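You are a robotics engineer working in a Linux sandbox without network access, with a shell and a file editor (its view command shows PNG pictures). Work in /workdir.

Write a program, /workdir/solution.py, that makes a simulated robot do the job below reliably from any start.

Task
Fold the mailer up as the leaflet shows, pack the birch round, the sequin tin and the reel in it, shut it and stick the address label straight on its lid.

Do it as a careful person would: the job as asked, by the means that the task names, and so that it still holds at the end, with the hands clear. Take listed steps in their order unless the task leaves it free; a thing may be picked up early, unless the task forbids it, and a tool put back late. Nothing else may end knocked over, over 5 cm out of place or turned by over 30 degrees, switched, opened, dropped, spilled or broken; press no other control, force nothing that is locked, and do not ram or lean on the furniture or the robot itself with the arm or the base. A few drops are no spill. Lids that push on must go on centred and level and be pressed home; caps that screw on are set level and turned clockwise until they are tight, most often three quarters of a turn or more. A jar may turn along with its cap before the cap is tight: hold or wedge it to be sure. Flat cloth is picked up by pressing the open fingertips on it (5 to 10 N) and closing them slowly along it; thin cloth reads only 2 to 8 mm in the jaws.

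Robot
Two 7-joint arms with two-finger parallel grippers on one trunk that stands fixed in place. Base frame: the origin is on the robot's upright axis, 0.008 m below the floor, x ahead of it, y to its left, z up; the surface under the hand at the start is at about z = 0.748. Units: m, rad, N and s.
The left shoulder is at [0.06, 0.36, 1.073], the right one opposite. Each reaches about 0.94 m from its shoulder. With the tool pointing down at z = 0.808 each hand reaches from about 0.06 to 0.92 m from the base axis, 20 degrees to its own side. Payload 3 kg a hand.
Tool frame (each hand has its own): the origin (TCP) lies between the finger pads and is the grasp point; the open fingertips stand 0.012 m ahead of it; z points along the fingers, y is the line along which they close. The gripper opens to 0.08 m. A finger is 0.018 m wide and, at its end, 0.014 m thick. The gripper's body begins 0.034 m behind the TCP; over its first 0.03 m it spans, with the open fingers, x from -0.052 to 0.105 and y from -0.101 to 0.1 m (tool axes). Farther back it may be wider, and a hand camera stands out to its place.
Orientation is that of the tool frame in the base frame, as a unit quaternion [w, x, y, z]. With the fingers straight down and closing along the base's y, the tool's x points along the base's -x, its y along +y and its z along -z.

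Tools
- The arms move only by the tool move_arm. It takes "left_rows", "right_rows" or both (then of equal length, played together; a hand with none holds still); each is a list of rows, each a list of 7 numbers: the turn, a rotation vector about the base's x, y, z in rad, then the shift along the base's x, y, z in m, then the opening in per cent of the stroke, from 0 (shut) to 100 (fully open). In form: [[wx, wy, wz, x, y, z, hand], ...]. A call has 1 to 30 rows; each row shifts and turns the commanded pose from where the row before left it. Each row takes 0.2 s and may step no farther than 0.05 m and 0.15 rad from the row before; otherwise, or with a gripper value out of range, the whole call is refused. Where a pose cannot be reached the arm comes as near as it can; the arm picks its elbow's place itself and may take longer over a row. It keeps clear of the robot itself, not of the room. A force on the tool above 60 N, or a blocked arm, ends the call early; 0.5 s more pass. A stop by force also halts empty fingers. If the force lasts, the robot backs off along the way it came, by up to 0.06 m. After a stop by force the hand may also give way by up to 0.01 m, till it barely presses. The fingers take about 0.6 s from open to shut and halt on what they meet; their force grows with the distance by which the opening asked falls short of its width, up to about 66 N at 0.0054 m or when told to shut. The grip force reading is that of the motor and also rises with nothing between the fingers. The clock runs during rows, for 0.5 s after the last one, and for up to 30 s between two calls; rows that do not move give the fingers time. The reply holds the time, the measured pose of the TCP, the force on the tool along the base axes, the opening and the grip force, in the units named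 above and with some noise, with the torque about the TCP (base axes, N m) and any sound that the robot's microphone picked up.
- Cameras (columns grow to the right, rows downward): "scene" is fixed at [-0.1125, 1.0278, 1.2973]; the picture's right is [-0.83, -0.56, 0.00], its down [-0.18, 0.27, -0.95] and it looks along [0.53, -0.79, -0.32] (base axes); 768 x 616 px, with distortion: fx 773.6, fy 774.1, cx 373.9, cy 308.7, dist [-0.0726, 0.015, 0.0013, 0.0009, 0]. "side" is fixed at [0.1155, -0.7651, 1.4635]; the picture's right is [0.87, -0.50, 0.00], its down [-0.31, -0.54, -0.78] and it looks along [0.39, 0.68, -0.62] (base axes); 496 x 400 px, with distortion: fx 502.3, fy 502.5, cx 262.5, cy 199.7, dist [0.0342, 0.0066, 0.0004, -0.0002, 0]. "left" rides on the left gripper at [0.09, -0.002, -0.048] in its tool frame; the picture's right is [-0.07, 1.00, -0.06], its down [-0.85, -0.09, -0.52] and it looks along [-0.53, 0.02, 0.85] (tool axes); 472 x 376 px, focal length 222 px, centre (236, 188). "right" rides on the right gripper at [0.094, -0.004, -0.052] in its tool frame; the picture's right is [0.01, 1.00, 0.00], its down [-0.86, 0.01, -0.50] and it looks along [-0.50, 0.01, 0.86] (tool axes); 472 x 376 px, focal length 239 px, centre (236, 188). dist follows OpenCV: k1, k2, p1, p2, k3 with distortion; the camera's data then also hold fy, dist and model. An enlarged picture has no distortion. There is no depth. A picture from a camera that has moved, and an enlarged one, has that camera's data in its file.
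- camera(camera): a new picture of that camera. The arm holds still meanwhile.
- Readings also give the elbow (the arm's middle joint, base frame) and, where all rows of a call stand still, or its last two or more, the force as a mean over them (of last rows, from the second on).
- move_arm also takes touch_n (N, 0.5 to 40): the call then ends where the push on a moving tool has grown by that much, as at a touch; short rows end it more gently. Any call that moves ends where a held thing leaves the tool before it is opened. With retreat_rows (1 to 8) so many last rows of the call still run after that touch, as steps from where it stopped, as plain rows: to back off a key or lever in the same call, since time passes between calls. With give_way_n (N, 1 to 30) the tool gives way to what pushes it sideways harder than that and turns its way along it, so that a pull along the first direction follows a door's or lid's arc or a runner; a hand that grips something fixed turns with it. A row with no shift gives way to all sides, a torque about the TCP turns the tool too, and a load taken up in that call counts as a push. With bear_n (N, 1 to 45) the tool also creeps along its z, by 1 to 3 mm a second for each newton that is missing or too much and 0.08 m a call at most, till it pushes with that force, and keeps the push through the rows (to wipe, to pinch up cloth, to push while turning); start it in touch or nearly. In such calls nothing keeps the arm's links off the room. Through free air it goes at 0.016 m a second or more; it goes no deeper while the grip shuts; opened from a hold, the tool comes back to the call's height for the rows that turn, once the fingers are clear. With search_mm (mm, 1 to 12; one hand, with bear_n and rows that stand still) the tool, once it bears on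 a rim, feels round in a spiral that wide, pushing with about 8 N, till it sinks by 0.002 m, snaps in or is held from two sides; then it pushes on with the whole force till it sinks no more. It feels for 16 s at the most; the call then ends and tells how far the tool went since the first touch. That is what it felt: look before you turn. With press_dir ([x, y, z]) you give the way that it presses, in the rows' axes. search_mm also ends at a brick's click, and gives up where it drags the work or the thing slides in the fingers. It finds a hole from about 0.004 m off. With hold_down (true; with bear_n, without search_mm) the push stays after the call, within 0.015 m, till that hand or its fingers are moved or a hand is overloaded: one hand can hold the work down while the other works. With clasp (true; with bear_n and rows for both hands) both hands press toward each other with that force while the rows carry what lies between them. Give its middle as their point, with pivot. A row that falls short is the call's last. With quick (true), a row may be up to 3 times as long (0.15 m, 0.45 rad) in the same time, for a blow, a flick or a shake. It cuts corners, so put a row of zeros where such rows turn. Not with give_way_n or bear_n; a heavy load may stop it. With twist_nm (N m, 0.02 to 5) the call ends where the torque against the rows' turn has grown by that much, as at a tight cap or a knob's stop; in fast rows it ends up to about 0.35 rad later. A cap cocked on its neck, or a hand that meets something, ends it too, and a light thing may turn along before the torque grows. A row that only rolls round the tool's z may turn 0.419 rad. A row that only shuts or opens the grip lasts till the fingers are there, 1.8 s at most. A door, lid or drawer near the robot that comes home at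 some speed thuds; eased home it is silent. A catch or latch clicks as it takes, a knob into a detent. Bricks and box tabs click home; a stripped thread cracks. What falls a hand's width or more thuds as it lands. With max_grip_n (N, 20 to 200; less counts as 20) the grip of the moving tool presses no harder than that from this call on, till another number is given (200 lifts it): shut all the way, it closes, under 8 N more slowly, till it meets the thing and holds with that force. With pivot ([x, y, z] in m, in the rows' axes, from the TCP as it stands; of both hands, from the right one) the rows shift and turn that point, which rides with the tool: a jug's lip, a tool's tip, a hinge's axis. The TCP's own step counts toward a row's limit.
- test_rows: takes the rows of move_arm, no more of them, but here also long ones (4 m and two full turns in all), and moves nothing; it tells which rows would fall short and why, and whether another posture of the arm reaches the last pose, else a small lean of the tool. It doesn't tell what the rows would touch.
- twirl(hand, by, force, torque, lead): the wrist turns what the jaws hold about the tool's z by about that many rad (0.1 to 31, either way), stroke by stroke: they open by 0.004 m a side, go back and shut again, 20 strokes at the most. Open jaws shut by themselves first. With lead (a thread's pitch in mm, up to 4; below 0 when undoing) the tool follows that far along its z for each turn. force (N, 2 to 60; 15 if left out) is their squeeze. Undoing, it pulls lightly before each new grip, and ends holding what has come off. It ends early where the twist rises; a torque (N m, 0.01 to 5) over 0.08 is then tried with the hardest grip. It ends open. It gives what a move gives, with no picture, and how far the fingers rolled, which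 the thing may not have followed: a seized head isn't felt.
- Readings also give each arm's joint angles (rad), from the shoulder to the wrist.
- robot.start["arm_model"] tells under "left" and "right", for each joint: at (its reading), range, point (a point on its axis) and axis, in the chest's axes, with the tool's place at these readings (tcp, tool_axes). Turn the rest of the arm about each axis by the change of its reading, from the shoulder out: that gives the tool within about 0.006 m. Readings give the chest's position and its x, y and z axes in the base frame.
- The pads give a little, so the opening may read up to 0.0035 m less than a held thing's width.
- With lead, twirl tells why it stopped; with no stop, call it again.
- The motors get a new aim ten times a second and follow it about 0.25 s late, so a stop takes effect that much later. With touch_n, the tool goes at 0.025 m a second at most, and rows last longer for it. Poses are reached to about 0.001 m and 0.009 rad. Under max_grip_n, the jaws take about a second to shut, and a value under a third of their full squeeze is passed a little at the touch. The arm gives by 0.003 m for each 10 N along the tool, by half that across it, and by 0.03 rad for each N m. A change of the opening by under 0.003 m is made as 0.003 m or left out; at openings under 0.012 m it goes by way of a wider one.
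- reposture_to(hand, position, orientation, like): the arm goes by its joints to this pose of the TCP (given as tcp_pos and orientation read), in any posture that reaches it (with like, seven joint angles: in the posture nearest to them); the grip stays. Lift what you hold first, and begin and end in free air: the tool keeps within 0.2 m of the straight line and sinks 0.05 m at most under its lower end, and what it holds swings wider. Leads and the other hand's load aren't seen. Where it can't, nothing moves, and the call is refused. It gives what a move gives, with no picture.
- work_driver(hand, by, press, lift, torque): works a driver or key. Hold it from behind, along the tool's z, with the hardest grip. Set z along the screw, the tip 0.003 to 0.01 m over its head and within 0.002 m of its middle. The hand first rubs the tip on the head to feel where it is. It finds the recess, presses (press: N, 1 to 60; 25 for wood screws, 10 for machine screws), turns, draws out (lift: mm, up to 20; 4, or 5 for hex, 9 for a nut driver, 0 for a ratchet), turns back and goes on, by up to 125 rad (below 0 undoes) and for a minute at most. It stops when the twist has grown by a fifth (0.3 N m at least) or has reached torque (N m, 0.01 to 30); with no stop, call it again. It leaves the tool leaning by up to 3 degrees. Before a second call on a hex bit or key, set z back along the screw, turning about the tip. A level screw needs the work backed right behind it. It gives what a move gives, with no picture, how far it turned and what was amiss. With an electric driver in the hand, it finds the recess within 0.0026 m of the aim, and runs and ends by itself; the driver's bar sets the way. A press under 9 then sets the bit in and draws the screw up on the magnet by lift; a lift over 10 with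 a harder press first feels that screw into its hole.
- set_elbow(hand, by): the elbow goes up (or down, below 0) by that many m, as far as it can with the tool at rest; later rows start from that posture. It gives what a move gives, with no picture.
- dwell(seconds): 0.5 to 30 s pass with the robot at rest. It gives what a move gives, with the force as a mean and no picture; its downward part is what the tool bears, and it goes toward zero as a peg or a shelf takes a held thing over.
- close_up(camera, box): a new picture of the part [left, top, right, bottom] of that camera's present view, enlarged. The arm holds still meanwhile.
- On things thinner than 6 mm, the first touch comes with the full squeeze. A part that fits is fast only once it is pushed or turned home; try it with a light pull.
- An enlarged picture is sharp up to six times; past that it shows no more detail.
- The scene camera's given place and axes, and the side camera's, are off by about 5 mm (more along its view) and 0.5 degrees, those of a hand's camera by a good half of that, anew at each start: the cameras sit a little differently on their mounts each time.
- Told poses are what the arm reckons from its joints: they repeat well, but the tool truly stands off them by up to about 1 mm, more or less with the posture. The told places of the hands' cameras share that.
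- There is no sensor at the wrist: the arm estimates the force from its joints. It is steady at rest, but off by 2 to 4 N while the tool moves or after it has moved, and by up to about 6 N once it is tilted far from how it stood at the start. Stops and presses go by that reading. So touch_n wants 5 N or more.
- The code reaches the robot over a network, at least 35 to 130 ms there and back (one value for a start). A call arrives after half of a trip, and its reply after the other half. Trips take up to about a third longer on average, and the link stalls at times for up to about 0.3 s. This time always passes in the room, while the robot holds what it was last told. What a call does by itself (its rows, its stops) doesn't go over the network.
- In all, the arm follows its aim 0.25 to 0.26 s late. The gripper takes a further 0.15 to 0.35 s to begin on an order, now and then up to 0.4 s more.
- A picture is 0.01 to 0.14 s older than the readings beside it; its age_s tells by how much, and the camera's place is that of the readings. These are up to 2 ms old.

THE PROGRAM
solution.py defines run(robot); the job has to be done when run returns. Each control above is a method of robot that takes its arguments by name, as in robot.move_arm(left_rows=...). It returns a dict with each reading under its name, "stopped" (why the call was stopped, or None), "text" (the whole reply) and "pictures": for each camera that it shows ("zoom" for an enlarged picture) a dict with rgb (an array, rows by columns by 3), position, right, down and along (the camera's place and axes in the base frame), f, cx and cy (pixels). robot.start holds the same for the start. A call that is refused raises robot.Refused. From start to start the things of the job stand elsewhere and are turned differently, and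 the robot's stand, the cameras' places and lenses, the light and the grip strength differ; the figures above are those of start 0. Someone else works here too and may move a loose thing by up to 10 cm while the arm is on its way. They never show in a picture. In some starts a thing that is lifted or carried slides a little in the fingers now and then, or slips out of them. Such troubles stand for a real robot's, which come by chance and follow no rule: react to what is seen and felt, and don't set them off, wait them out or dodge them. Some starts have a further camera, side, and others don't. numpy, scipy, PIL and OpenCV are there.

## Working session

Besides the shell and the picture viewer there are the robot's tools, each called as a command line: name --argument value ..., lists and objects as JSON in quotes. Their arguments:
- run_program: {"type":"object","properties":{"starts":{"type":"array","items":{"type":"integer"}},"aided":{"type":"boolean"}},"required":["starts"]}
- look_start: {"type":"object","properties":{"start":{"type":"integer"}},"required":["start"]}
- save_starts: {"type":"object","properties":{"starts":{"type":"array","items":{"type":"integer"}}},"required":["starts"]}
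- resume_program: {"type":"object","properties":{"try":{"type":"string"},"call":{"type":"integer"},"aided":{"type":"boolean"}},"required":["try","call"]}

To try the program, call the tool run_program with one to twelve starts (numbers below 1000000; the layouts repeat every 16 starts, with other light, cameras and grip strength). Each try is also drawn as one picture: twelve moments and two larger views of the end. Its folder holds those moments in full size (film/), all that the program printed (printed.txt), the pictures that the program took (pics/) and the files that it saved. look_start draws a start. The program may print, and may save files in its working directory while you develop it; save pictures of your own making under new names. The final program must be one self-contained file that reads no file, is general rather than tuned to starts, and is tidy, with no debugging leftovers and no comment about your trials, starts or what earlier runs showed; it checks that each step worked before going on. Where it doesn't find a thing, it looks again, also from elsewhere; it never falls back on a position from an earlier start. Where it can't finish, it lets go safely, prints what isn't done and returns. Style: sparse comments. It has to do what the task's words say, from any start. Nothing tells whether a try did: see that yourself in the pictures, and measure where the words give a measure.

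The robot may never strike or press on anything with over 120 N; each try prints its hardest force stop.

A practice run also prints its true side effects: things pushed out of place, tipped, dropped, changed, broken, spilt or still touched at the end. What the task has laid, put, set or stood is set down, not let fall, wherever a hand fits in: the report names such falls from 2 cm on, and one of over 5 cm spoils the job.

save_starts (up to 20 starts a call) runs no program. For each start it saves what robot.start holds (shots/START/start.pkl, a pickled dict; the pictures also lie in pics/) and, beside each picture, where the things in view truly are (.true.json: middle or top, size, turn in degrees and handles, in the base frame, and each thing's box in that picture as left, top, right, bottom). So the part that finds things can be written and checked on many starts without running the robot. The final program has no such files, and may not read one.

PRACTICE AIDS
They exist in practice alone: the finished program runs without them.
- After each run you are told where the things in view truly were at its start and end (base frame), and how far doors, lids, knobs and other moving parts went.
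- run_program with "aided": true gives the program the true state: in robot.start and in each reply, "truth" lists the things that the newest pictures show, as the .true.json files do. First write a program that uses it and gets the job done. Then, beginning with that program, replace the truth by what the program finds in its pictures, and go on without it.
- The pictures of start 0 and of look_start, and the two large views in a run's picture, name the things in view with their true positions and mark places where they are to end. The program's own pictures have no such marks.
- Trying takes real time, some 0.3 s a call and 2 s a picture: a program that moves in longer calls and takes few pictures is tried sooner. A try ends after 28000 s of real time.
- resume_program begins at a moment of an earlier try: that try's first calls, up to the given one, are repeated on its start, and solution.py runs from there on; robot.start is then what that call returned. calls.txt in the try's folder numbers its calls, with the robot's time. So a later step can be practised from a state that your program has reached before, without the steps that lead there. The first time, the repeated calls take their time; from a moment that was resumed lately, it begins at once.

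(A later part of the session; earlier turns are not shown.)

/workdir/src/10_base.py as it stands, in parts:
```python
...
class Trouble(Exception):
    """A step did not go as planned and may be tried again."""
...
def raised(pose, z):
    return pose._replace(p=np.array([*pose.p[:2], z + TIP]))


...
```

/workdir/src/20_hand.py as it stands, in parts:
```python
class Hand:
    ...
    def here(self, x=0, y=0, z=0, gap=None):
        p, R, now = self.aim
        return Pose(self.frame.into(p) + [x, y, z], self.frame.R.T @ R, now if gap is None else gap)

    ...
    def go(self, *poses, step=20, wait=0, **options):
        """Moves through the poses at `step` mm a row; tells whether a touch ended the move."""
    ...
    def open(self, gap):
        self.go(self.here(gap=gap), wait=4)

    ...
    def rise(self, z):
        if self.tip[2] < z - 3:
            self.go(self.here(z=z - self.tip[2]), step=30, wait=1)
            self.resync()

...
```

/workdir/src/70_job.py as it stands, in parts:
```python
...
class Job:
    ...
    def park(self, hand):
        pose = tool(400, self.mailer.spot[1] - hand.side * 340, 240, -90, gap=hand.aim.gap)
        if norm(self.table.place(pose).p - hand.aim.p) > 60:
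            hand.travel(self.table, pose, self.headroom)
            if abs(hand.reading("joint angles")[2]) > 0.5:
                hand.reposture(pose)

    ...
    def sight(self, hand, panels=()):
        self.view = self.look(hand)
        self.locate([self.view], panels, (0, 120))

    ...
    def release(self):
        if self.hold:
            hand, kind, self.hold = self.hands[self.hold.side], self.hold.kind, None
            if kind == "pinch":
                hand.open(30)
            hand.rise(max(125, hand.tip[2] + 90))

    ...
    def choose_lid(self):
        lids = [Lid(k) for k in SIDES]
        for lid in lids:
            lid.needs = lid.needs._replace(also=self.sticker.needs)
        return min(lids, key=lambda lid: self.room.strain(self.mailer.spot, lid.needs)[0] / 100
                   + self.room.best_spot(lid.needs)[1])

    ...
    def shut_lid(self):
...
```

```bash
cd /workdir; cat src/65_label.py src/90_run.py; cat dev/tail.py dev/b.sh dev/l.sh dev/res.sh
```

```text
class Sticker:
    """Peels the label off its feeder by the overhanging end and lays it on the lid, far end first."""

    place = np.array([20, 1.5, 72])
    tab, tail, depth = 38, 76, 11

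    def __init__(self, k, lean=35):
        self.k, self.lean = k, lean
        self.slope = 90 - 0.72 * lean
        self.hang = 103 * np.array([0, cos(self.slope - 2), -sin(self.slope - 2)])
        self.end = self.place + (self.tab + self.tail) / 2 * Y
        self.hover = self.grip(*self.end - self.hang + 22 * Z)
        self.watch = [Frame(*self.end[:2], -k * yaw).place(tool(0, -170, 215, rx=15, gap=80)) for yaw in (95, 128)]
        self.pins = [Frame(self.place[0] - k * 10, y, -k * 150).place(tool(0, 0, 86, rx=30)) for y in (42, 10)]
        self.needs = Needs([(k, self.hover), (k, self.grip(20, -80, 95))] + [(-k, p) for p in self.watch + self.pins])
        self.reach = [self.grip(0, -65, 125, 30), self.under(0, 30, 12)]
        self.peel = [self.grip(0, y + 27 * (sin(35) - sin(lean)), z) for y, z in ((-29, 118), (-13, 147), (0, 195))]

    def grip(self, x, y, z, gap=0):
        """The leaning pose with the tip of the lower pad at this place."""
        return tool(x, y, z, self.k * 90, rx=self.lean, gap=gap, jaw=self.k * gap / 2)

    def under(self, a, gap=0, back=0):
        """The pose in which the lower pad props up the label's end at this angle."""
        return self.grip(0, (self.tab - self.tail) / 2 - self.tab * cos(a) + self.depth * sin(self.lean) - back,
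                         LABEL.size[2] + self.tab * sin(a) - self.depth * cos(self.lean), gap)

    def take(self, hand):
        top = 90 - self.lean
        hand.go(*self.reach, step=15, wait=1)
        hand.go(*[self.under(a, 30) for a in np.linspace(0, top, 6)], step=3, wait=1)
        for _ in range(2):
            # Closing on something this thin can end the call as if a load had been lost.
            with suppress(Trouble):
                hand.go(*[self.under(top, gap) for gap in np.linspace(hand.width, 0, 11)], wait=5, max_grip_n=25)
                break
        hand.go(*self.peel, step=5, wait=1)

    def measure(self, frame, views):
        """Where the hanging label's lower edge is, and by how much it is askew."""
        def shape(v):
            R, along = turn(X, -v[4]) @ turn(Z, v[3]), np.linspace(-0.9, 0.9, 14)
            points = [(u * v[5], 0, 0) for u in along] + [(k * v[5], 32 * (u - 1), 0) for k in SIDES for u in along]
            return frame.out(v[:3] + points @ R.T), np.repeat([Y, -X, X], len(along), 0) @ (frame.R @ R).T

        start = np.r_[self.end + 22 * Z, 0, self.slope, LABEL.size[0] / 2]
        fitted, share = fit_shape(views, "white", shape, start, np.array([6, 8, 8, 6, 5, 1]), 12,
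                                  frame.R @ turn(X, -self.slope) @ Z)
        return (fitted[:3], fitted[3]) if share > 0.4 else None

    def lay(self, hand, edge, skew):
        p, R, _ = hand.here()
        straighten = turn(turn(X, -self.slope) @ Z, -skew)
        R, p = straighten @ R, straighten @ (p - edge)
        tip = p + TIP * R[:, 2]
        bend = tip + (norm(tip) - self.tail) * R[:, 2]
        steep = np.degrees(np.arctan2(bend[2], -bend[1]))
        arc = [(self.tail - 1 - sin(3 * a) / 2) * np.array([0, -cos(a), sin(a)]) - bend * [0, 1, 1]
               for a in np.linspace(steep, 2, 9)]
        hand.go(Pose(self.end + p + 10 * Z, R, 0), step=5, wait=4)
        hand.go(*[Pose(self.end + p + shift, R, 0) for shift in arc], step=3.5, wait=3)

    def leave(self, hand, helper):
        """The glue holds on to the finger, so the helper pins the label down while it is drawn away."""
        helper.travel(hand.frame, raised(self.pins[0]._replace(p=self.pins[0].p + 70 * Y), 130), 130)
        for pin in self.pins:
            helper.go(raised(pin, 92), pin, step=12)
            helper.go(raised(pin, 66), step=1.5, touch_n=10)
        helper.bear(12)
        hand.open(28)
        for _ in range(10):
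            hand.go(hand.here(y=-5), step=1.5)
        helper.go(helper.here(z=20), helper.here(y=60, z=80))



def run(robot):
    job = Job(robot)
    stages = [("find the things", job.survey), ("fold the mailer", job.fold), ("pack the goods", job.pack),
              ("shut the lid", job.shut), ("stick the label on", job.label)]
    try:
        while stages:
            stages[0][1]()
            del stages[0]
    except (GiveUp, Trouble, robot.Refused) as reason:
        print(f"Gave up at {reason}. Not done: {', '.join(name for name, _ in stages)}.")
    try:
        job.let_go()
    except (Trouble, robot.Refused) as reason:
        print(f"The hands could not be parked: {reason}")


# ---- development tail ----
import json, pickle, time, traceback, builtins
np.set_printoptions(precision=1, suppress=True, linewidth=220)
LOG = open("log.txt", "w")
TRUTH, FRESH, NCALL = {}, set(), [0]
def log(*a): builtins.print(NCALL[0], *a, file=LOG, flush=True)
def print(*a): log("PRINT", *a); builtins.print(*[str(x)[:150] for x in a])
NAMES = {("front", 0): "front wall", ("back", 0): "back wall", ("lid", 0): "lid", ("flap", 0): "tuck flap"}
for _k, _s in ((-1, "left"), (1, "right")):
    for _a, _b in (("front ear", "front ear"), ("back ear", "back ear"), ("wing", "lid wing"), ("outer", "outer wall"), ("strip", "wall top"), ("inner", "inner wall")):
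        NAMES[_a, _k] = f"{_s} {_b}"
AB = {k: "".join(w[0] for w in n.split()).upper() for k, n in NAMES.items()}
def note(r):
    for t in r.get("truth") or []:
        old = TRUTH.get(t["name"])
        if old and not t["name"].startswith("mailer") and "centre" in t and t["name"] in ("leaflet", "label feeder", "goods board") and norm(np.subtract(old["centre"], t["centre"])) > .0025:
            log("MOVED", t["name"], old["centre"], t["centre"])
        TRUTH[t["name"]] = t
    FRESH.clear(); FRESH.update(t["name"] for t in r.get("truth") or [])
def true_angles(): return {k: TRUTH["mailer " + n]["now"] for k, n in NAMES.items() if "mailer " + n in TRUTH}
def true_spot(n="mailer"): t = TRUTH[n]; return np.array([t["centre"][0] * 1e3, t["centre"][1] * 1e3, t["yaw"]])
DEFAULTS = {'arm_model': {'left': {'point': [[0.06, 0.36, 0.0]], 'range': [[-2.86234, 2.86234], [-1.72788, 1.72788], [-2.86234, 2.86234], [0.10472, 3.03687], [-2.86234, 2.86234], [-0.57596, 3.12414], [-3.64774, 2.07694]]}, 'right': {'point': [[0.06, -0.36, 0.0]], 'range': [[-2.86234, 2.86234], [-1.72788, 1.72788], [-2.86234, 2.86234], [0.10472, 3.03687], [-2.86234, 2.86234], [-0.57596, 3.12414], [-3.64774, 2.07694]]}}, 'chest position': [0, 0, 1.073]}
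class Spy:
    def __init__(s, robot): s.r, s.start, s.Refused, s.last, s.job = robot, {**DEFAULTS, **robot.start}, robot.Refused, {}, None; note(robot.start)
    def __getattr__(s, name):
        def call(**kw):
            r = getattr(s.r, name)(**kw); NCALL[0] += 1; note(r); s.reply = r
            if name in ("move_arm", "reposture_to"):
                h = [x for x in s.job.hands.values() if x.name + "_rows" in kw or kw.get("hand") == x.name][0]
                keep, h.reply = h.reply, r
                A = true_angles(); ch = " ".join(f"{AB[k]}={a:.0f}" for k, a in A.items() if abs(a - s.last.get(k, 0)) > 2.5)
                s.last.update({k: a for k, a in A.items() if abs(a - s.last.get(k, 0)) > 2.5})
                who = [f.name for f in traceback.extract_stack()[:-1] if f.name not in ("go", "<lambda>")][-1]
                extra = [l[:170] for l in r["text"].split("\n") if l.startswith("heard") or "out of reach" in l or l.startswith("stopped") and "as was asked" not in l]
                M = f'M{true_spot().astype(int)}t{TRUTH["mailer"]["tilt"]}' if "mailer" in TRUTH else ""
                log(f". {who} {h.name[0]}{h.tip} F{h.force.round().astype(int)} w{h.width:.1f}", M, ch, *extra, "q", h.reading("joint angles"))
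                h.reply = keep
            return r
        return call
_init, _look, _attempt = Job.__init__, Job.look, Job.attempt
def init(self, robot): _init(self, robot); robot.job = self
def state(j): return dict(spot=j.mailer.spot.copy(), z=j.mailer.z, angles=dict(j.mailer.angles), locked=set(j.mailer.locked), mounts={k: h.mount.copy() for k, h in j.hands.items()},
    hold=j.hold and tuple(j.hold), gaps={k: h.aim.gap for k, h in j.hands.items()}, room=j.room and (j.room.table, {n: (b.spot, b.size) for n, b in j.room.blocks.items()}))
def look(self, hand):
    v = _look(self, hand)
    pic = dict(hand.robot.reply["pictures"][hand.name]); pic["rgb"] = cv2.imencode(".png", np.asarray(pic["rgb"]))[1]
    pickle.dump(dict(picture=pic, side=hand.side, own=tuple(hand.measured()), other=tuple(self.hands[-hand.side].measured()), truth=dict(TRUTH), fresh=set(FRESH),
        who=[f.name for f in traceback.extract_stack()[-5:-1]], **state(self)), open(f"v{NCALL[0]:03d}.pkl", "wb"))
    return v
def attempt(self, what, *a, **k):
    log("==", what, f"cpu {time.process_time():.0f}"); STATES[NCALL[0]] = state(self); pickle.dump(STATES, open("states.pkl", "wb"))
    return _attempt(self, what, *a, **k)
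STATES = {}
_fit, _best, _way = fit_mailer, Room.best_spot, Room.way
def fit_mailer(m, views, hands=()):
    q = _fit(m, views, hands); A = true_angles()
    if "mailer" in TRUTH: log(f"  fit {q:.2f} err", np.r_[(m.spot - true_spot())[:2], wrap(m.spot[2] - true_spot()[2])], " ".join(f"{AB[k]}:{m.angles[k]:.0f}/{a:.0f}" for k, a in A.items() if abs(m.angles[k] - a) > 3 and "mailer " + NAMES[k] in FRESH))
    else: log(f"  fit {q:.2f}", m.spot, " ".join(f"{AB[k]}={a:.0f}" for k, a in m.angles.items() if a and k in AB and k not in m.locked))
    return q
def best(self, *a):
    r = _best(self, *a); log("  spot", r[0], f"{r[1]:.2f}", "stay" if norm(r[0] - self.mailer.spot) < 1 else ""); return r
def way(self, *a):
    r = _way(self, *a); log("  way", len(r[0]), f"{r[1]:.2f}"); return r
Room.best_spot, Room.way = best, way
Job.__init__, Job.look, Job.attempt = init, look, attempt
_run = run
def run(robot):
    try: main(Spy(robot))
    except Exception as e: log(traceback.format_exc()); raise SystemExit(repr(e)[:100])
    finally: json.dump(TRUTH, open("truth.json", "w")); log("end", f"cpu {time.process_time():.0f}")
main = _run
def restore(robot, st):
    j = Job(robot); m = j.mailer; m.spot, m.z = np.array(st["spot"]), st["z"]; m.angles.update(st["angles"]); m.locked = set(st["locked"])
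    for k, h in j.hands.items(): h.mount = np.array(st["mounts"][k]); h.frame = m; h.aim = h.aim._replace(gap=st["gaps"][k])
    j.hold = st["hold"] and Hold(*st["hold"])
    j.room = Room(m, j.hands, {n: Block(*b) for n, b in st["room"][1].items()}); j.room.table = np.array(st["room"][0])
    return j
_discs, _plate, _measure = find_discs, find_plate, Sticker.measure
def find_discs(views, middle, half):
    r = _discs(views, middle, half); o = ""
    for d in r:
        o += f" | s{d.score:.2f} r{d.radius:.0f}"
        ts = [(norm(np.array(TRUTH[n]["centre"][:2]) * 1e3 - d.top[:2]), n) for n in GOODS if n in TRUTH]
        if ts and min(ts)[0] < 15: t = TRUTH[min(ts)[1]]; o += f" {min(ts)[1][:4]} {d.top - np.r_[t['centre'][:2], t['foot_top_z'][1]] * 1e3}"
        else: o += f" at {d.top.round()}"
    log("  discs", o); return r
def find_plate(views, plate, *a):
    r = _plate(views, plate, *a)
    log("  plate", plate.size, r and (r.spot - true_spot("address label") if plate.size[0] == 76 and "address label" in TRUTH else r.spot), r and r.size); return r
def measure(self, frame, views):
    r = _measure(self, frame, views); t = TRUTH.get("address label")
    log("  hanging", r, t and (frame.into(np.array(t["centre"]) * 1e3), t["yaw"] - frame.spot[2], t["foot_top_z"][0] * 1e3 - frame.z)); return r
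Sticker.measure = measure
#!/bin/bash
# builds solution.py with the development tail and whatever comes on stdin
cd /workdir; cat src/*.py dev/tail.py - > solution.py; python3 -m py_compile solution.py
#!/bin/bash
# short view of a log: l.sh RUN [from [to]]; V=1 shows the moves too
f=$(ls -d /workdir/runs/$1* | head -1)/log.txt
awk -v a=${2:-0} -v b=${3:-99999} '($1+0>=a && $1+0<=b) || ($1!~/^[0-9]+$/ && b>9999)' $f | if [ -z "$V" ]; then grep -v '^[0-9]* \. .*t0  *q \[' | sed -E 's/^([0-9]+) \. ([a-z_]+) ([lr])\[.*\]t([0-9]+) /\1 \2 \3 t\4 /; s/ t0 / /'; else cat; fi | if [ -z "$Q" ]; then sed 's/ *q \[.*//'; else cat; fi | tr -s ' ' | sed 's/\[ /[/g'
#!/bin/bash
# res.sh RUN CALL 'python statements using j' : builds a program that goes on from that state
cd /workdir; python3 - "$1" "$2" "$3" <<'PY' | dev/b.sh
import sys,glob,pickle,base64,os
d=glob.glob(f'runs/{sys.argv[1]}*')[0]; n=int(sys.argv[2]); S=pickle.load(open(d+'/states.pkl','rb'))
st=S[n] if n in S else {k:v for k,v in pickle.load(open(f'{d}/v{n:03d}.pkl','rb')).items() if k in('spot','z','angles','locked','mounts','hold','gaps','room')}
print(f"import base64\ndef main(robot):\n    j = restore(robot, pickle.loads(base64.b64decode({base64.b64encode(pickle.dumps(st))!r})))\n    {sys.argv[3]}")
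PY
```

```bash
cd /workdir; cat src/70_job.py
```

```text
class GiveUp(Exception):
    """A step failed too often."""


GOODS = {"birch round": (1, 0, -1), "sequin tin": (-0.3, -0.7, 1), "reel": (-0.5, 1, -0.5)}
SLOTS = np.array([(-42, -21, 13), (45, -24, -13), (3, 14, 0)])


class Job:
    def __init__(self, robot):
        self.hands = {k: Hand(robot, k) for k in SIDES}
        self.mailer = Mailer(500, 0, -90, 742)
        self.room = None
        self.hold = None
        self.view = None

    def attempt(self, what, action, *arguments, tries=3):
        for again in range(tries):
            try:
                if again:
                    self.recover()
                return action(*arguments)
            except Trouble as trouble:
                print(f"{what}: {trouble}")
        raise GiveUp(what)

    def recover(self):
        self.let_go()
        if self.room:
            self.find_mailer()

    def let_go(self):
        """Opens both hands a little, lifts them straight off and parks them."""
        hands = sorted(self.hands.values(), key=lambda hand: bool(self.hold) and hand.side == self.hold.side)
        self.hold = None
        for hand in hands:
            hand.reply, hand.frame = hand.robot.dwell(seconds=0.5), self.mailer
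            for move in (lambda: hand.open(min(80, hand.width + 15)), lambda: hand.rise(240)):
                try:
                    move()
                except Trouble:
                    move()
        for hand in hands:
            self.park(hand)

    @property
    def table(self):
        return Frame(z=self.mailer.z)

    @property
    def headroom(self):
        return max(125, self.mailer.shape()[:, 2].max() + 35)

    def park(self, hand):
        pose = tool(400, self.mailer.spot[1] - hand.side * 340, 240, -90, gap=hand.aim.gap)
        if norm(self.table.place(pose).p - hand.aim.p) > 60:
            hand.travel(self.table, pose, self.headroom)
            if abs(hand.reading("joint angles")[2]) > 0.5:
                hand.reposture(pose)

    def look(self, hand):
        picture = hand.robot.camera(camera=hand.name)["pictures"][hand.name]
        return View(picture, hand, hand.measured(), self.hands[-hand.side].measured())

    def look_at(self, hand, point, heading, height):
        """A view of a point on the table, looking down and along `heading`."""
        at = np.array(point[:2]) + (90 - 0.35 * (height + 60)) * np.array([cos(heading), sin(heading)])
        arm = at - hand.shoulder[:2]
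        at = hand.shoulder[:2] + unit(arm) * np.clip(norm(arm), 300, 730)
        hand.travel(self.table, tool(max(at[0], 330), at[1], height, heading - 90, gap=80), self.headroom)
        return self.look(hand)

    def nearest_hand(self, point):
        return min(self.hands.values(), key=lambda hand: norm(hand.shoulder[:2] - point[:2]))

    def survey(self):
        self.attempt("finding the things", self.look_around, iter((0, 120, -120)))

    def look_around(self, shifts):
        """Finds the blank, calibrates the hands' cameras on it and maps what stands round it."""
        mailer, shift = self.mailer, next(shifts)
        views = [self.look_at(hand, (440, hand.aim.p[1] + shift), 0, 330) for hand in self.hands.values()]
        search_mailer(mailer, views, 400, 180)
        for k, hand in self.hands.items():
            self.park(self.hands[-k])
            views += [self.look_at(hand, mailer.out([0, 70, 0]), k * heading + shift / 10, height)
                      for heading, height in ((-50, 270), (20, 240), (100, 240))]
            hand.mount = np.zeros(6)
        fit_mailer(mailer, views, list(self.hands.values()))
        if min(fit_mailer(mailer, part) for part in (views[:3], views[3:6], views[6:])) < 0.55:
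            raise Trouble("the blank is not seen in one place")
        middle = np.array([600, mailer.spot[1], mailer.z])
        board, label, foot = (find_plate(views, plate, middle, 700) for plate in (BOARD, LABEL, LEAFLET_FOOT))
        if not foot:
            raise Trouble("the leaflet is not seen")
        label = self.inspect(LABEL, label.o if label else middle - 400 * Y)
        board = self.inspect(BOARD, board.o if board else middle + 400 * Y)
        self.room = Room(mailer, self.hands, {
            "board": Block(board.spot, (*board.size[:2], 26)),
            "feeder": Block((*label.out([0, 15, 0])[:2], label.spot[2]), (120, 144, 77)),
            "leaflet": Block((*foot.out([0, 75, 0])[:2], foot.spot[2]), (425, 200, 265))})

    def inspect(self, plate, where):
        """Finds the board or the label from close by, and looks further round if it is not there."""
        hand = self.nearest_hand(where)
        self.park(self.hands[-hand.side])
        for height, dx in ((220, 0), (330, -80), (330, 100)):
            views = [self.look_at(hand, where + dx * X, hand.side * heading, height - lower)
                     for heading, lower in ((60, 0), (0, 40))]
            found = find_plate(views, plate, np.array([*where[:2], self.mailer.z]), height + 80)
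            if found:
                return found
        raise Trouble("the board or the label is not seen")

    def locate(self, views, panels, reaches):
        """Updates the mailer's place and the angles of the given panels."""
        mailer = self.mailer
        spot, angles = mailer.spot, dict(mailer.angles)
        for reach in reaches:
            for _ in range(2 * bool(reach)):
                search_mailer(mailer, views, reach, 40)
            if reach:
                fit_mailer(mailer, views)
            for key in panels:
                scan_angle(mailer, views, key)
            if fit_mailer(mailer, views) > 0.42:
                return
            mailer.spot = spot
            mailer.angles.update(angles)
        raise Trouble("the mailer does not look as expected")

    def sight(self, hand, panels=()):
        self.view = self.look(hand)
        self.locate([self.view], panels, (0, 120))

    def find_mailer(self):
        views = []
        for k, hand in self.hands.items():
            self.park(self.hands[-k])
            views.append(self.look_at(hand, self.mailer.out([k * 60, 0, 0]), k * 45, 260))
        loose = [key for key in PANELS if key[0] not in ("floor", "strip") and key not in self.mailer.locked]
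        self.locate(views, loose, (150, 0))

    def approach(self, hand, pose, height=125, over=None):
        """Brings a hand over a pose on the mailer, and follows the mailer if it has moved."""
        for _ in range(3):
            hand.travel(self.mailer, raised(pose, height), over or self.headroom)
            before = self.mailer.out(pose.p)
            self.sight(hand)
            if norm(self.mailer.out(pose.p) - before) < 12:
                return hand.go(raised(pose, height))
        raise Trouble("the mailer does not stay in place")

    def release(self):
        if self.hold:
            hand, kind, self.hold = self.hands[self.hold.side], self.hold.kind, None
            if kind == "pinch":
                hand.open(30)
            hand.rise(max(125, hand.tip[2] + 90))

    def take(self, hold):
        """Takes this hold on the mailer, unless it is held so already."""
        if hold == self.hold:
            return
        hand, pose = self.hands[hold.side], tool(*hold.place)
        self.release()
        self.park(self.hands[-hold.side])
        self.approach(hand, pose)
        self.hold = hold
        hand.go(pose)
        if hold.kind == "pinch":
            if not 1.2 < hand.close() < 5:
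                raise Trouble("the front wall is not between the fingers")
        else:
            hand.bear(25 if hold.kind == "press" else 20)

    def arrange(self, needs, hold=None, following=()):
        """Slides the mailer by its front wall to where a step can be done, and takes the hold for it."""
        for _ in range(3):
            goal, strain = self.room.best_spot(needs, following)
            if norm(goal - self.mailer.spot) > 1:
                self.slide(goal, hold)
            if hold:
                self.take(hold)
            else:
                self.release()
            if self.room.strain(self.mailer.spot, needs)[0] < min(strain + 1, 4):
                return
        raise Trouble("there is no room for the hands")

    def slide(self, goal, wanted):
        options = []
        for k in SIDES:
            hold = pinch(k, 12 * (self.mailer.angles["back", 0] > 30))
            way, strain = self.room.way(goal, needs_of(hold, []))
            options.append((strain - 0.3 * (hold in (wanted, self.hold)), k, hold, way))
        _, k, hold, way = min(options)
        before = self.mailer.spot.copy()
        self.take(hold)
        self.park(self.hands[-k])
        if norm(self.mailer.spot - before) > 5:
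            way, _ = self.room.way(goal, needs_of(hold, []))
        hand = self.hands[k]
        grip, lifted = hand.here(), hand.here(z=2)
        if (way[-1][1] - before[1]) * k > 60:
            self.hands[-k].go(self.hands[-k].here(y=way[-1][1] - before[1]), step=45)
        hand.frame = self.table
        try:
            hand.go(*[Frame(*spot).place(lifted) for spot in (self.mailer.spot, *way)],
                    Frame(*way[-1]).place(grip), step=9, wait=1)
        finally:
            p, R, _ = hand.measured()
            yaw = attitude(R)[1] - attitude(grip.R)[1]
            self.mailer.spot = np.array([*(p - turn(Z, yaw) @ grip.p)[:2], wrap(yaw + 90) - 90])
            hand.frame = self.mailer
        if hand.width < 1.2:
            raise Trouble("the front wall slipped out of the fingers")

    def crease(self, step, following=()):
        hand, angles = self.hands[-step.hold.side], self.mailer.angles
        if step.key == ("front", 0):
            self.take(step.hold)
            self.level(self.hands[step.hold.side].tip[2] - CARD)
        else:
            self.arrange(step.needs, step.hold, following)
        for _ in range(3):
            self.approach(hand, step.start)
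            step.fold(hand, angles[step.key])
            angles[step.key] = step.rest
            self.sight(hand, [key for key, panel in PANELS.items() if step.key in (key, panel.parent)])
            if angles[step.key] > step.rest - 4:
                return
            if angles[step.key] > step.rest - 30:
                step.top = min(170, step.top + (step.rest - angles[step.key]) / 0.62)
        raise Trouble("the panel does not stay up")

    def first_crease(self):
        self.crease(min(front_creases(), key=lambda step: self.room.strain(self.mailer.spot, step.needs)[0]))

    def level(self, error):
        """Corrects the table's height by touch; the cameras were calibrated against the old one."""
        if abs(error) > 9:
            raise Trouble("the holding hand is not on the blank")
        self.mailer.z += error
        for hand in self.hands.values():
            hand.mount[2] -= error

    def first_side(self, wall):
        """One hand raises the back wall by a lid wing and holds it while the other locks a side."""
        k, angles = wall.k, self.mailer.angles
        hand, holder = self.hands[k], self.hands[-k]
        self.arrange(self.first_side_needs(wall), pinch(k))
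        now = (angles["back", 0], angles["back", 0] + angles["lid", 0])
        grip = wing_grip(-k, *now, gap=30)
        clear = grip._replace(p=grip.p - 70 * grip.R[:, 2])
        self.approach(holder, clear, max(125, clear.p[2]))
        holder.go(clear, grip._replace(p=grip.p + 5 * Z))
        holder.go(grip._replace(gap=13), step=3, wait=3)
        if not 1.2 < holder.close() < 5:
            raise Trouble("the wing is not between the fingers")
        stages = [now] + [s for s in ((12, 15), (32, 30), (60, 35), (80, 30)) if s[0] > now[0]] + [(91, 10)]
        holder.go(*[wing_grip(-k, *s) for a, b in zip(stages, stages[1:]) for s in np.linspace(a, b, 6)[1:]], step=10)
        holder.robot.dwell(seconds=6)
        holder.go(*[wing_grip(-k, 91, lid) for lid in (14, 19, 24, 28)], step=10, wait=1)
        holder.bear(15, np.array([0, -sin(18), -cos(18)]))
        angles["back", 0], angles["lid", 0] = 90, -65
        self.release()
        self.hold = Hold(-k, "pinch", None)
        self.lock(wall)
        self.release()
        angles["lid", 0] = -47
        self.park(holder)

    @staticmethod
    def first_side_needs(wall):
        grips = [(-wall.k, wing_grip(-wall.k, *stage)) for stage in ((0, 0), (91, 28))]
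        return Needs(grips + [(wall.k, pose) for pose in wall.poses], wall.rests + [(-wall.k * 87, 60)])

    def second_side(self, wall):
        hold = pinch(-wall.k, 12)
        self.arrange(needs_of(hold, wall.poses, wall.rests), hold)
        self.lock(wall)

    def lock(self, wall):
        hand, k = self.hands[wall.k], wall.k
        self.approach(hand, wall.start)
        wall.roll(hand)
        clicks = wall.lock(hand)
        parts = [(name, k) for name in ("outer", "strip", "inner", "front ear", "back ear")]
        self.mailer.angles.update(dict.fromkeys(parts, 90))
        self.sight(hand, [("outer", k)])
        if self.mailer.angles["outer", k] < 80:
            raise Trouble("the side wall sprang open")
        self.mailer.locked |= {("front", 0), ("back", 0), *parts}

    def fold(self):
        self.attempt("folding the front wall", self.first_crease)
        steps = min(map(other_creases, SIDES), key=lambda steps: self.room.best_spot(steps[0].needs)[1])
        for i, step in enumerate(steps):
            self.attempt(f"creasing the {step.key[0]}", self.crease, step, [s.needs for s in steps[i + 1:i + 4]])
        wall = min(map(SideWall, SIDES), key=lambda wall: self.room.best_spot(self.first_side_needs(wall))[1])
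        self.attempt("locking the first side wall", self.first_side, wall)
        self.attempt("locking the second side wall", self.second_side, SideWall(-wall.k))

    @property
    def sticker(self):
        return Sticker(self.nearest_hand(self.room.blocks["feeder"].o).side)

    def pack(self):
        for count, name in enumerate(GOODS, 1):
            self.attempt(f"packing the {name}", self.pack_one, GOODS[name], count, tries=6)

    def pack_one(self, colour, count):
        hand = self.nearest_hand(self.room.blocks["board"].o)
        needs = Needs([(hand.side, tool(x, y, 8, ry=lean, gap=70)) for x, y, lean in SLOTS],
                      PANELS["floor", 0].outline[:, :2], [(hand.side * 200, y, 0) for y in (-60, 50, 160)])
        if count == 1:
            self.arrange(needs._replace(also=self.choose_lid().needs))
        self.park(self.hands[-hand.side])
        free = self.free_slots(hand)
        if len(SLOTS) - len(free) < count:
            self.carry(hand, self.pick(hand, colour), *SLOTS[free[0]])
            if len(SLOTS) - len(self.free_slots(hand)) < count:
                raise Trouble("it is not seen in the box")

    def clearance(self, hand):
        """How high a hand has to pass on its way to the box: low if the open lid is not in the way."""
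        x, y, _ = self.mailer.into(hand.aim.p)
        return 95 if hand.side * x > 205 or y < 25 else self.headroom

    def free_slots(self, hand):
        """Looks into the box, and slides what lies astray there to a slot, out of the lid's way."""
        for _ in range(4):
            self.approach(hand, tool(0, 14, 0, gap=80), 135, abs(self.mailer.into(hand.aim.p)[0]) < 60 and 110)
            discs = [self.mailer.into(disc.top) for disc in find_discs([self.view], self.mailer.out(19 * Z), 130)]
            discs = np.reshape([(x, y) for x, y, _ in discs if abs(x) < 80 and abs(y) < 50][:len(SLOTS)], (-1, 2))
            astray = norm(discs[:, None] - SLOTS[:, :2], axis=2)
            pairs = list(zip(*linear_sum_assignment(astray ** 2)))
            worst = max(pairs, key=lambda pair: astray[pair], default=None)
            if not pairs or astray[worst] < 10:
                break
            hand.go(tool(*discs[worst[0]], 90), tool(*discs[worst[0]], 42))
            hand.go(tool(*discs[worst[0]], 14), step=2, touch_n=6)
            hand.go(tool(*SLOTS[worst[1], :2], hand.tip[2]), step=3, bear_n=6, wait=1)
            hand.rise(110)
        return sorted(set(range(len(SLOTS))) - {slot for _, slot in pairs})

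    def find_goods(self, hand):
        """The goods outside the box: on their board or, failing that, round it and round the box."""
        mailer, board = self.mailer, self.room.blocks["board"].o + self.mailer.z * Z
        for middle, height in ((board, 170), ((board + mailer.o) / 2, 260), (board, 320), (mailer.o - 100 * X, 280),
                               (mailer.o + hand.side * 100 * Y, 320)):
            views = [self.look_at(hand, middle, hand.side * heading, height) for heading in (60, -10)]
            discs = []
            for disc in [disc for top in (25, 16) for disc in find_discs(views, middle + top * Z, height + 60)]:
                outside = (abs(mailer.into(disc.top)[:2]) > (110, 75)).any()
                if outside and all(norm(disc.top - other.top) > 25 for other in discs):
                    discs.append(disc)
            if discs:
                return discs
        raise Trouble("it is not seen")

    def pick(self, hand, colour):
        """Takes the round thing that has most of this colour, and returns the pose of the grasp."""
        mailer = self.mailer
        disc, *others = sorted(self.find_goods(hand), key=lambda disc: -disc.tone @ colour)
        x, y, top = self.table.into(disc.top)
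        blocks = [Block((*other.top[:2], bearing(other.top - disc.top)), (2 * other.radius, other.radius, 26))
                  for other in others]
        blocks += [Block(mailer.spot, (200, 126, 72)), self.room.blocks["leaflet"], self.room.blocks["feeder"],
                   Block((*mailer.out(105 * Y)[:2], mailer.spot[2]), (178, 106, 200))]
        grasp = tool(0, 0, top - 9.5, gap=min(80, 2 * disc.radius + 24))
        spots = grid([x], [y], mailer.spot[2] + np.arange(-180, 180, 5))
        cost = self.room.arm_strain(spots, [(hand.side, grasp)]) + crowding(spots, hand_shape(grasp), blocks)
        yaw = spots[(cost + abs(spots[:, 2] - mailer.spot[2]) / 300).argmin(), 2]
        hand.travel(self.table, tool(x, y, top + 30, yaw, gap=80), min(hand.tip[2], self.headroom))
        near = find_discs([self.look(hand)], disc.top, 48)
        if not near or norm(near[0].top - disc.top) > 8:
            raise Trouble("it is no longer where it was")
        grasp = Frame(*(near[0].top + disc.top)[:2] / 2, yaw).place(grasp)
        hand.go(raised(grasp, top + 8))
        if hand.go(grasp, step=5, touch_n=10) and hand.tip[2] > top - 5:
            raise Trouble("a finger came down on it")
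        if not 32 < hand.close(25) < 66:
            raise Trouble("it is not between the fingers")
        return grasp

    def carry(self, hand, grasp, x, y, lean):
        width, over = hand.width, self.clearance(hand)
        try:
            hand.go(hand.here(z=30), step=10)
            hand.frame = self.mailer
            beside = np.clip(hand.here().p[0], -215, 215)
            hand.rise(over)
            hand.go(*hand.route(tool(beside, -30, over)), tool(x, -30, over, ry=lean), step=25)
            self.sight(hand)
            hand.go(tool(x, y, 90, ry=lean), tool(x, y, 45, ry=lean), step=12)
            hand.go(tool(x, y, 6, ry=lean), step=3, touch_n=6)
        except Trouble:
            if hand.width > 30 and hand.close(25) > 30:
                hand.travel(self.table, grasp._replace(p=grasp.p + 15 * Z, gap=0), self.headroom)
                hand.go(grasp._replace(gap=0), step=3, touch_n=8)
            raise
        hand.open(width + 9)
        hand.go(tool(x, y, 90, gap=width + 9), tool(x, y, 110, gap=width + 9))

    def choose_lid(self):
        lids = [Lid(k) for k in SIDES]
        for lid in lids:
            lid.needs = lid.needs._replace(also=self.sticker.needs)
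        return min(lids, key=lambda lid: self.room.strain(self.mailer.spot, lid.needs)[0] / 100
                   + self.room.best_spot(lid.needs)[1])

    def shut(self):
        self.attempt("shutting the lid", self.shut_lid)

    def shut_lid(self):
        lid = self.choose_lid()
        hand = self.hands[lid.k]
        self.arrange(lid.needs, lid.hold)
        self.approach(hand, lid.start, 250)
        lid.shut(hand)
        self.mailer.angles["lid", 0] = 90
        hand.rise(190)
        self.sight(hand, [("lid", 0)])
        self.park(hand)
        self.release()

    def label(self):
        sticker = self.attempt("taking the label", self.take_label)
        self.lay_label(sticker)
        self.attempt("pressing the label down", self.press_label, sticker)

    def take_label(self):
        feeder = self.room.blocks["feeder"]
        hand, label = self.nearest_hand(feeder.o), self.inspect(LABEL, feeder.o)
        frame = Frame(*label.spot, self.mailer.z)
        hand.travel(frame, tool(0, -15, 135, hand.side * 90, gap=80), 150)
        label = find_plate([self.look(hand)], LABEL._replace(slack=(4, 4, 0.5)), frame.o, 110)
        if not label or norm(label.spot - frame.spot) > 8:
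            raise Trouble("it is no longer where it was")
        frame.spot = (frame.spot + label.spot) / 2
        for sticker in (Sticker(hand.side, lean) for lean in (35, 25, 15)):
            if hand.reaches(*sticker.reach, *sticker.peel):
                sticker.take(hand)
                left = find_plate([self.look(hand)], LABEL, frame.o, 110)
                if left and norm(left.spot - frame.spot) < 5:
                    raise Trouble("it is still on the feeder")
                return sticker
        raise Trouble("it is out of reach")

    def lay_label(self, sticker):
        hand, watcher = self.hands[sticker.k], self.hands[-sticker.k]
        hand.go(tool(0, 30, 215, sticker.k * 90))
        for _ in range(3):
            hand.travel(self.mailer, tool(*sticker.place[:2], 215, sticker.k * 90), 215)
            hand.go(sticker.hover, step=10, wait=4)
            views, before = [], Frame(*self.mailer.spot, self.mailer.z)
            for pose in sticker.watch:
                watcher.travel(before, pose, 215)
                views.append(self.look(watcher))
            self.locate(views, (), (0, 120))
            found = sticker.measure(before, views)
            if found and norm(self.mailer.spot - before.spot) < 15:
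                edge, skew = found
                hand.go(sticker.hover, step=5)
                sticker.lay(hand, edge, skew)
                return sticker.leave(hand, watcher)
            self.park(watcher)
        raise Trouble("the label is not seen in the fingers")

    def press_label(self, sticker):
        hand = self.hands[sticker.k]
        self.park(self.hands[-sticker.k])
        self.approach(hand, tool(*sticker.place, gap=80), 150)
        for dy in (42, 0, -30, -46):
            dab = tool(*sticker.place + dy * Y, gap=28)
            hand.go(raised(dab, 115), raised(dab, 80))
            hand.go(raised(dab, 62), step=1.5, touch_n=8)
            hand.robot.dwell(seconds=1)
            hand.go(raised(dab, 115))
        self.approach(hand, tool(*sticker.place + 40 * Y, gap=80), 170)
        label = find_plate([self.view], LABEL._replace(size=(76, 114, 72), slack=(4, 4, 1)), self.mailer.o, 140)
        if not label or abs(wrap(label.spot[2] - self.mailer.spot[2], 180)) > 5:
            raise Trouble("it is not seen lying straight on the lid")
```

```bash
cd /workdir; cat src/45_things.py; ls runs | tail -8; nproc; free -g; dev/l.sh 062 | tail -60
```

```text
class Block(Frame):
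    """Something that stands on the table, as an upright box."""

    def __init__(self, spot, size):
        super().__init__(*spot)
        self.size = np.array(size, float)

    def corners(self):
        return self.out(np.array([(-1, -1, 0), (1, -1, 0), (1, 1, 0), (-1, 1, 0)]) * self.size / 2)

    def distance(self, points):
        local = self.into(points)
        d = np.abs(local[..., :2]) - self.size[:2] / 2
        beside = np.hypot(*np.maximum(d, 0).T).T + np.minimum(d.max(-1), 0)
        return np.maximum(beside, 2 * (local[..., 2] - self.size[2]))


Plate = namedtuple("Plate", "field size slack sides")
BOARD = Plate("wood", (110, 252, 9), (12, 26, 0.5), (X, -X, Y, -Y))
LABEL = Plate("white", (76, 114, 75), (4, 4, 4), (X, -X, Y, -Y))
LEAFLET_FOOT = Plate("white", (420, 50, 5), (30, 6, 1), (X, -X, -Y))


def fit_shape(views, field, shape, start, give, reach, normal=Z):
    """Fits a flat outline to the views; returns its parameters and the share of it that was found."""
    def errors(change):
        points = shape(start + change * give)[0]
        return np.concatenate([((view.project(points) - found) * step).sum(1)[fall > 0.08]
                               for view, step, found, fall in matches])

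    def cost(change):
        e = errors(change)
        return np.r_[0.6 * np.sign(e) * np.sqrt(np.log1p((e / soft) ** 2)) * soft, change]

    change = np.zeros(len(start))
    for reach, soft in ((reach, reach / 3), (4, 1.2), (3, 0.6)):
        points, outward = shape(start + change * give)
        matches = []
        for view in views:
            at, step = view.across(points, np.cross(normal, outward), outward)
            matches.append((view, step, *view.edges(getattr(view, field), at, step, reach)))
        change = least_squares(cost, change, method="lm").x
    seen = sum(np.isfinite(match[3]).sum() for match in matches)
    return start + change * give, (abs(errors(change)) < 1.5).sum() / max(seen, 0.8 * len(points))


def find_plate(views, plate, middle, half):
    """The rectangle that stands out most on all its sides, or None. `middle` is on the table."""
    chart = Chart(middle + plate.size[2] * Z, half, 4)
    layers = np.ma.masked_invalid([chart.draw(view, getattr(view, plate.field)) for view in views])
    picture = np.ma.median(layers, 0).filled(np.nan).astype(np.float32)
    size, slack, centre = np.array(plate.size), np.array(plate.slack), (len(picture) - 1) / 2
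    found = []
    for yaw in range(-180, 0, 3):
        warp = cv2.getRotationMatrix2D((centre, centre), yaw, 1)
        turned = cv2.warpAffine(picture, warp, picture.shape, borderValue=np.nan)
        contrasts = []
        for side in plate.sides:
            strip = tuple(np.where(side, 2, size / 5).astype(int)[:2])
            seen = cv2.blur(np.isfinite(turned).astype(np.float32), strip)
            mean = cv2.blur(np.nan_to_num(turned), strip) / np.where(seen > 0.6, seen, np.nan)
            inner, outer = (np.roll(mean, np.round(-side * (size + k * (slack + 10)) / 8).astype(int)[:2], (1, 0))
                            for k in SIDES)
            contrasts.append(np.nan_to_num(inner - outer))
        _, best, _, cell = cv2.minMaxLoc(np.min(contrasts, 0) + 0.3 * np.mean(contrasts, 0))
        found.append((best, *chart.place(cv2.invertAffineTransform(warp) @ [*cell, 1]), yaw))

    def shape(v):
        frame, along = Frame(*v[:3], middle[2] + v[5]), np.linspace(-0.85, 0.85, 16)[:, None]
        points = np.vstack([(side + along * np.cross(Z, side)) * v[3:] / 2 for side in plate.sides])
        return frame.out(points), np.repeat(plate.sides, len(along), 0) @ frame.R.T

    contrast, *spot = max(found)
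    fitted, share = fit_shape(views, plate.field, shape, np.r_[spot, size], np.r_[10, 10, 5, slack], 8)
    return Block(fitted[:3], fitted[3:]) if contrast > 0.15 and share > 0.4 else None


Disc = namedtuple("Disc", "top radius tone score")


def find_discs(views, middle, half):
    """Round tops at about the height of `middle`, the clearest first."""
    chart, radii, angles = Chart(middle, half, 1.5), np.arange(19.5, 31, 1.5), np.arange(0, 360, 10)
    ring = np.c_[cos(angles), sin(angles), 0 * angles]
    votes, voters = np.zeros((2, len(radii), *chart.points.shape[:2]))
    for view in views:
        gy, gx = np.gradient(cv2.GaussianBlur(chart.draw(view, view.tone), (0, 0), 0.7), axis=(0, 1))
        for c, s, _ in ring:
            edge = np.clip((norm(c * gx + s * gy, axis=2) - 1.5 * norm(c * gy - s * gx, axis=2)) / 0.08, -0.5, 1)
            for i, radius in enumerate(radii):
                moved = np.roll(edge, (-round(radius * s / 1.5), -round(radius * c / 1.5)), (0, 1))
                votes[i] += np.nan_to_num(moved)
                voters[i] += np.isfinite(moved)
    votes /= np.maximum(voters, len(ring))
    score, discs = votes.max(0), []
    while score.max() > 0.7 and len(discs) < 6:
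        cell = np.unravel_index(score.argmax(), score.shape)
        start = np.r_[chart.points[cell], radii[votes[:, cell[0], cell[1]].argmax()]]
        fitted, _ = fit_shape(views, "tone", lambda v: (v[:3] + v[3] * ring, ring), start, np.array([5, 5, 5, 2]), 4)
        face = np.vstack([fitted[:3] + share * fitted[3] * ring for share in (0.2, 0.4, 0.55)])
        tones = np.ma.masked_invalid(np.vstack([view.sample(view.tone, view.project(face)) for view in views]))
        discs.append(Disc(fitted[:3], fitted[3], np.ma.median(tones, 0).filled(0), score[cell]))
        score[norm(chart.points - start[:3], axis=2) < 36] = 0
    return discs


057_start10
058_start10
059_start1
059_start5
059_start7
060_start10
061_start10
062_start10
2
               total        used        free      shared  buff/cache   available
Mem:               3           0           3           0           0           3
Swap:              0           0           0
0 == shutting the lid cpu 0
0 spot [459.9 51.4 -89.8] 0.00 stay
0 spot [460. 0. -90.] 0.01 
0 spot [459.9 51.4 -89.8] 0.00 stay
1 open l FW=90 BW=89 LFE=90 LOW=90 LWT=88 LIW=91 RFE=90 RLW=92 ROW=90 RWT=88 RIW=91
3 rise l L=-45 TF=80 LLW=92
8 fit 0.83 err [0.5 -0.3 -0.1] TF:84/80
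9 approach r LBE=90
13 fit 0.87 err [-0.3 0.1 0.1] L:-48/-45
14 approach l RBE=90
16 shut l L=35 TF=85
17 shut l L=51 TF=114
18 shut l L=66 TF=109
19 shut l L=83 TF=96
20 shut l L=92 TF=88
22 fit 0.87 err [-0.5 0.6 0.1] TF:82/88
28 plate (76, 114, 75) [0.7 -0.1 -0.2] [76.8 115. 74.7]
31 plate (76, 114, 75) [0.6 -0.1 -0.1] [76.6 114.6 75. ]
37 plate (76, 114, 75) None None
44 fit 0.67 err [-0.5 -1.3 0.2] TF:82/88
44 hanging (array([21.9, 61.5, 95.8]), np.float64(-0.006449015099919719)) (array([22.7, 32.5, 145.1]), np.float64(-0.06723848258585008), np.float64(95.09978420931702))
70 fit 0.60 err [-0.7 0.4 0.6] TF:82/88
90 fit 0.76 err [-0.9 0.3 0.5] TF:82/88
91 plate (76, 114, 72) [5.4 -0.2 0.6] [75.8 106. 71.7]
98 end cpu 15
```

View /workdir/start0/pics/000_scene.png

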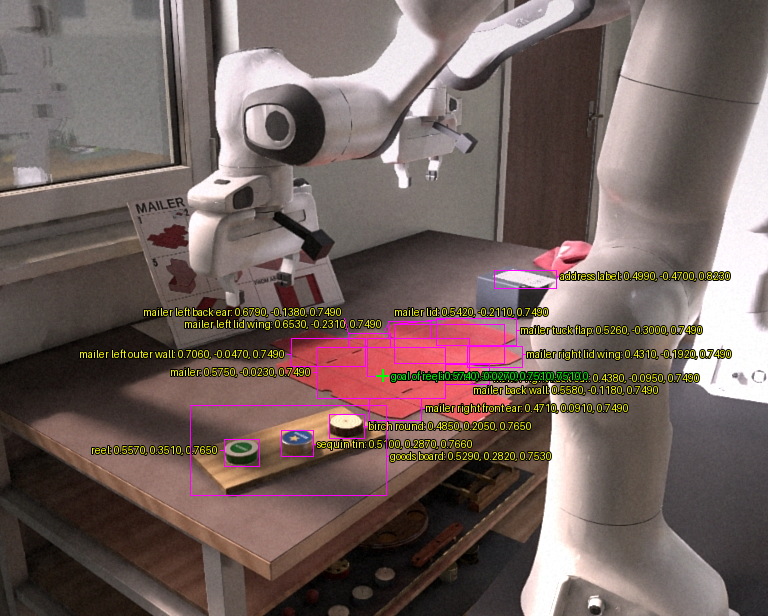

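```bash
cd /workdir; python3 - <<'E'
import re
p='src/65_label.py'; s=open(p).read()
s=s.replace("""        for pin in self.pins:
            helper.go(raised(pin, 92), pin, step=12)
""","""        for pin in self.pins:
            helper.rise(88)
            helper.go(raised(pin, 92), pin, step=12)
""")
s=s.replace("""        for _ in range(10):
            hand.go(hand.here(y=-5), step=1.5)
""","""        hand.go(hand.here(y=-50), step=1.7)
""")
open(p,'w').write(s)
p='src/70_job.py'; s=open(p).read()
s=s.replace("""        self.sight(hand, [("lid", 0)])
        self.park(hand)
        self.release()
""","""        self.sight(hand, [("lid", 0)])
        if self.mailer.angles["lid", 0] < 83:
            raise Trouble("the lid sprang open")
        self.park(hand)
        self.release()
""")
s=s.replace("""    def shut_lid(self):
        lid = self.choose_lid()
""","""    def shut_lid(self):
        if self.mailer.angles["lid", 0] > 86:
            return
        lid = self.choose_lid()
""")
open(p,'w').write(s)
E
dev/b.sh </dev/null
```

```text
(no output)
```

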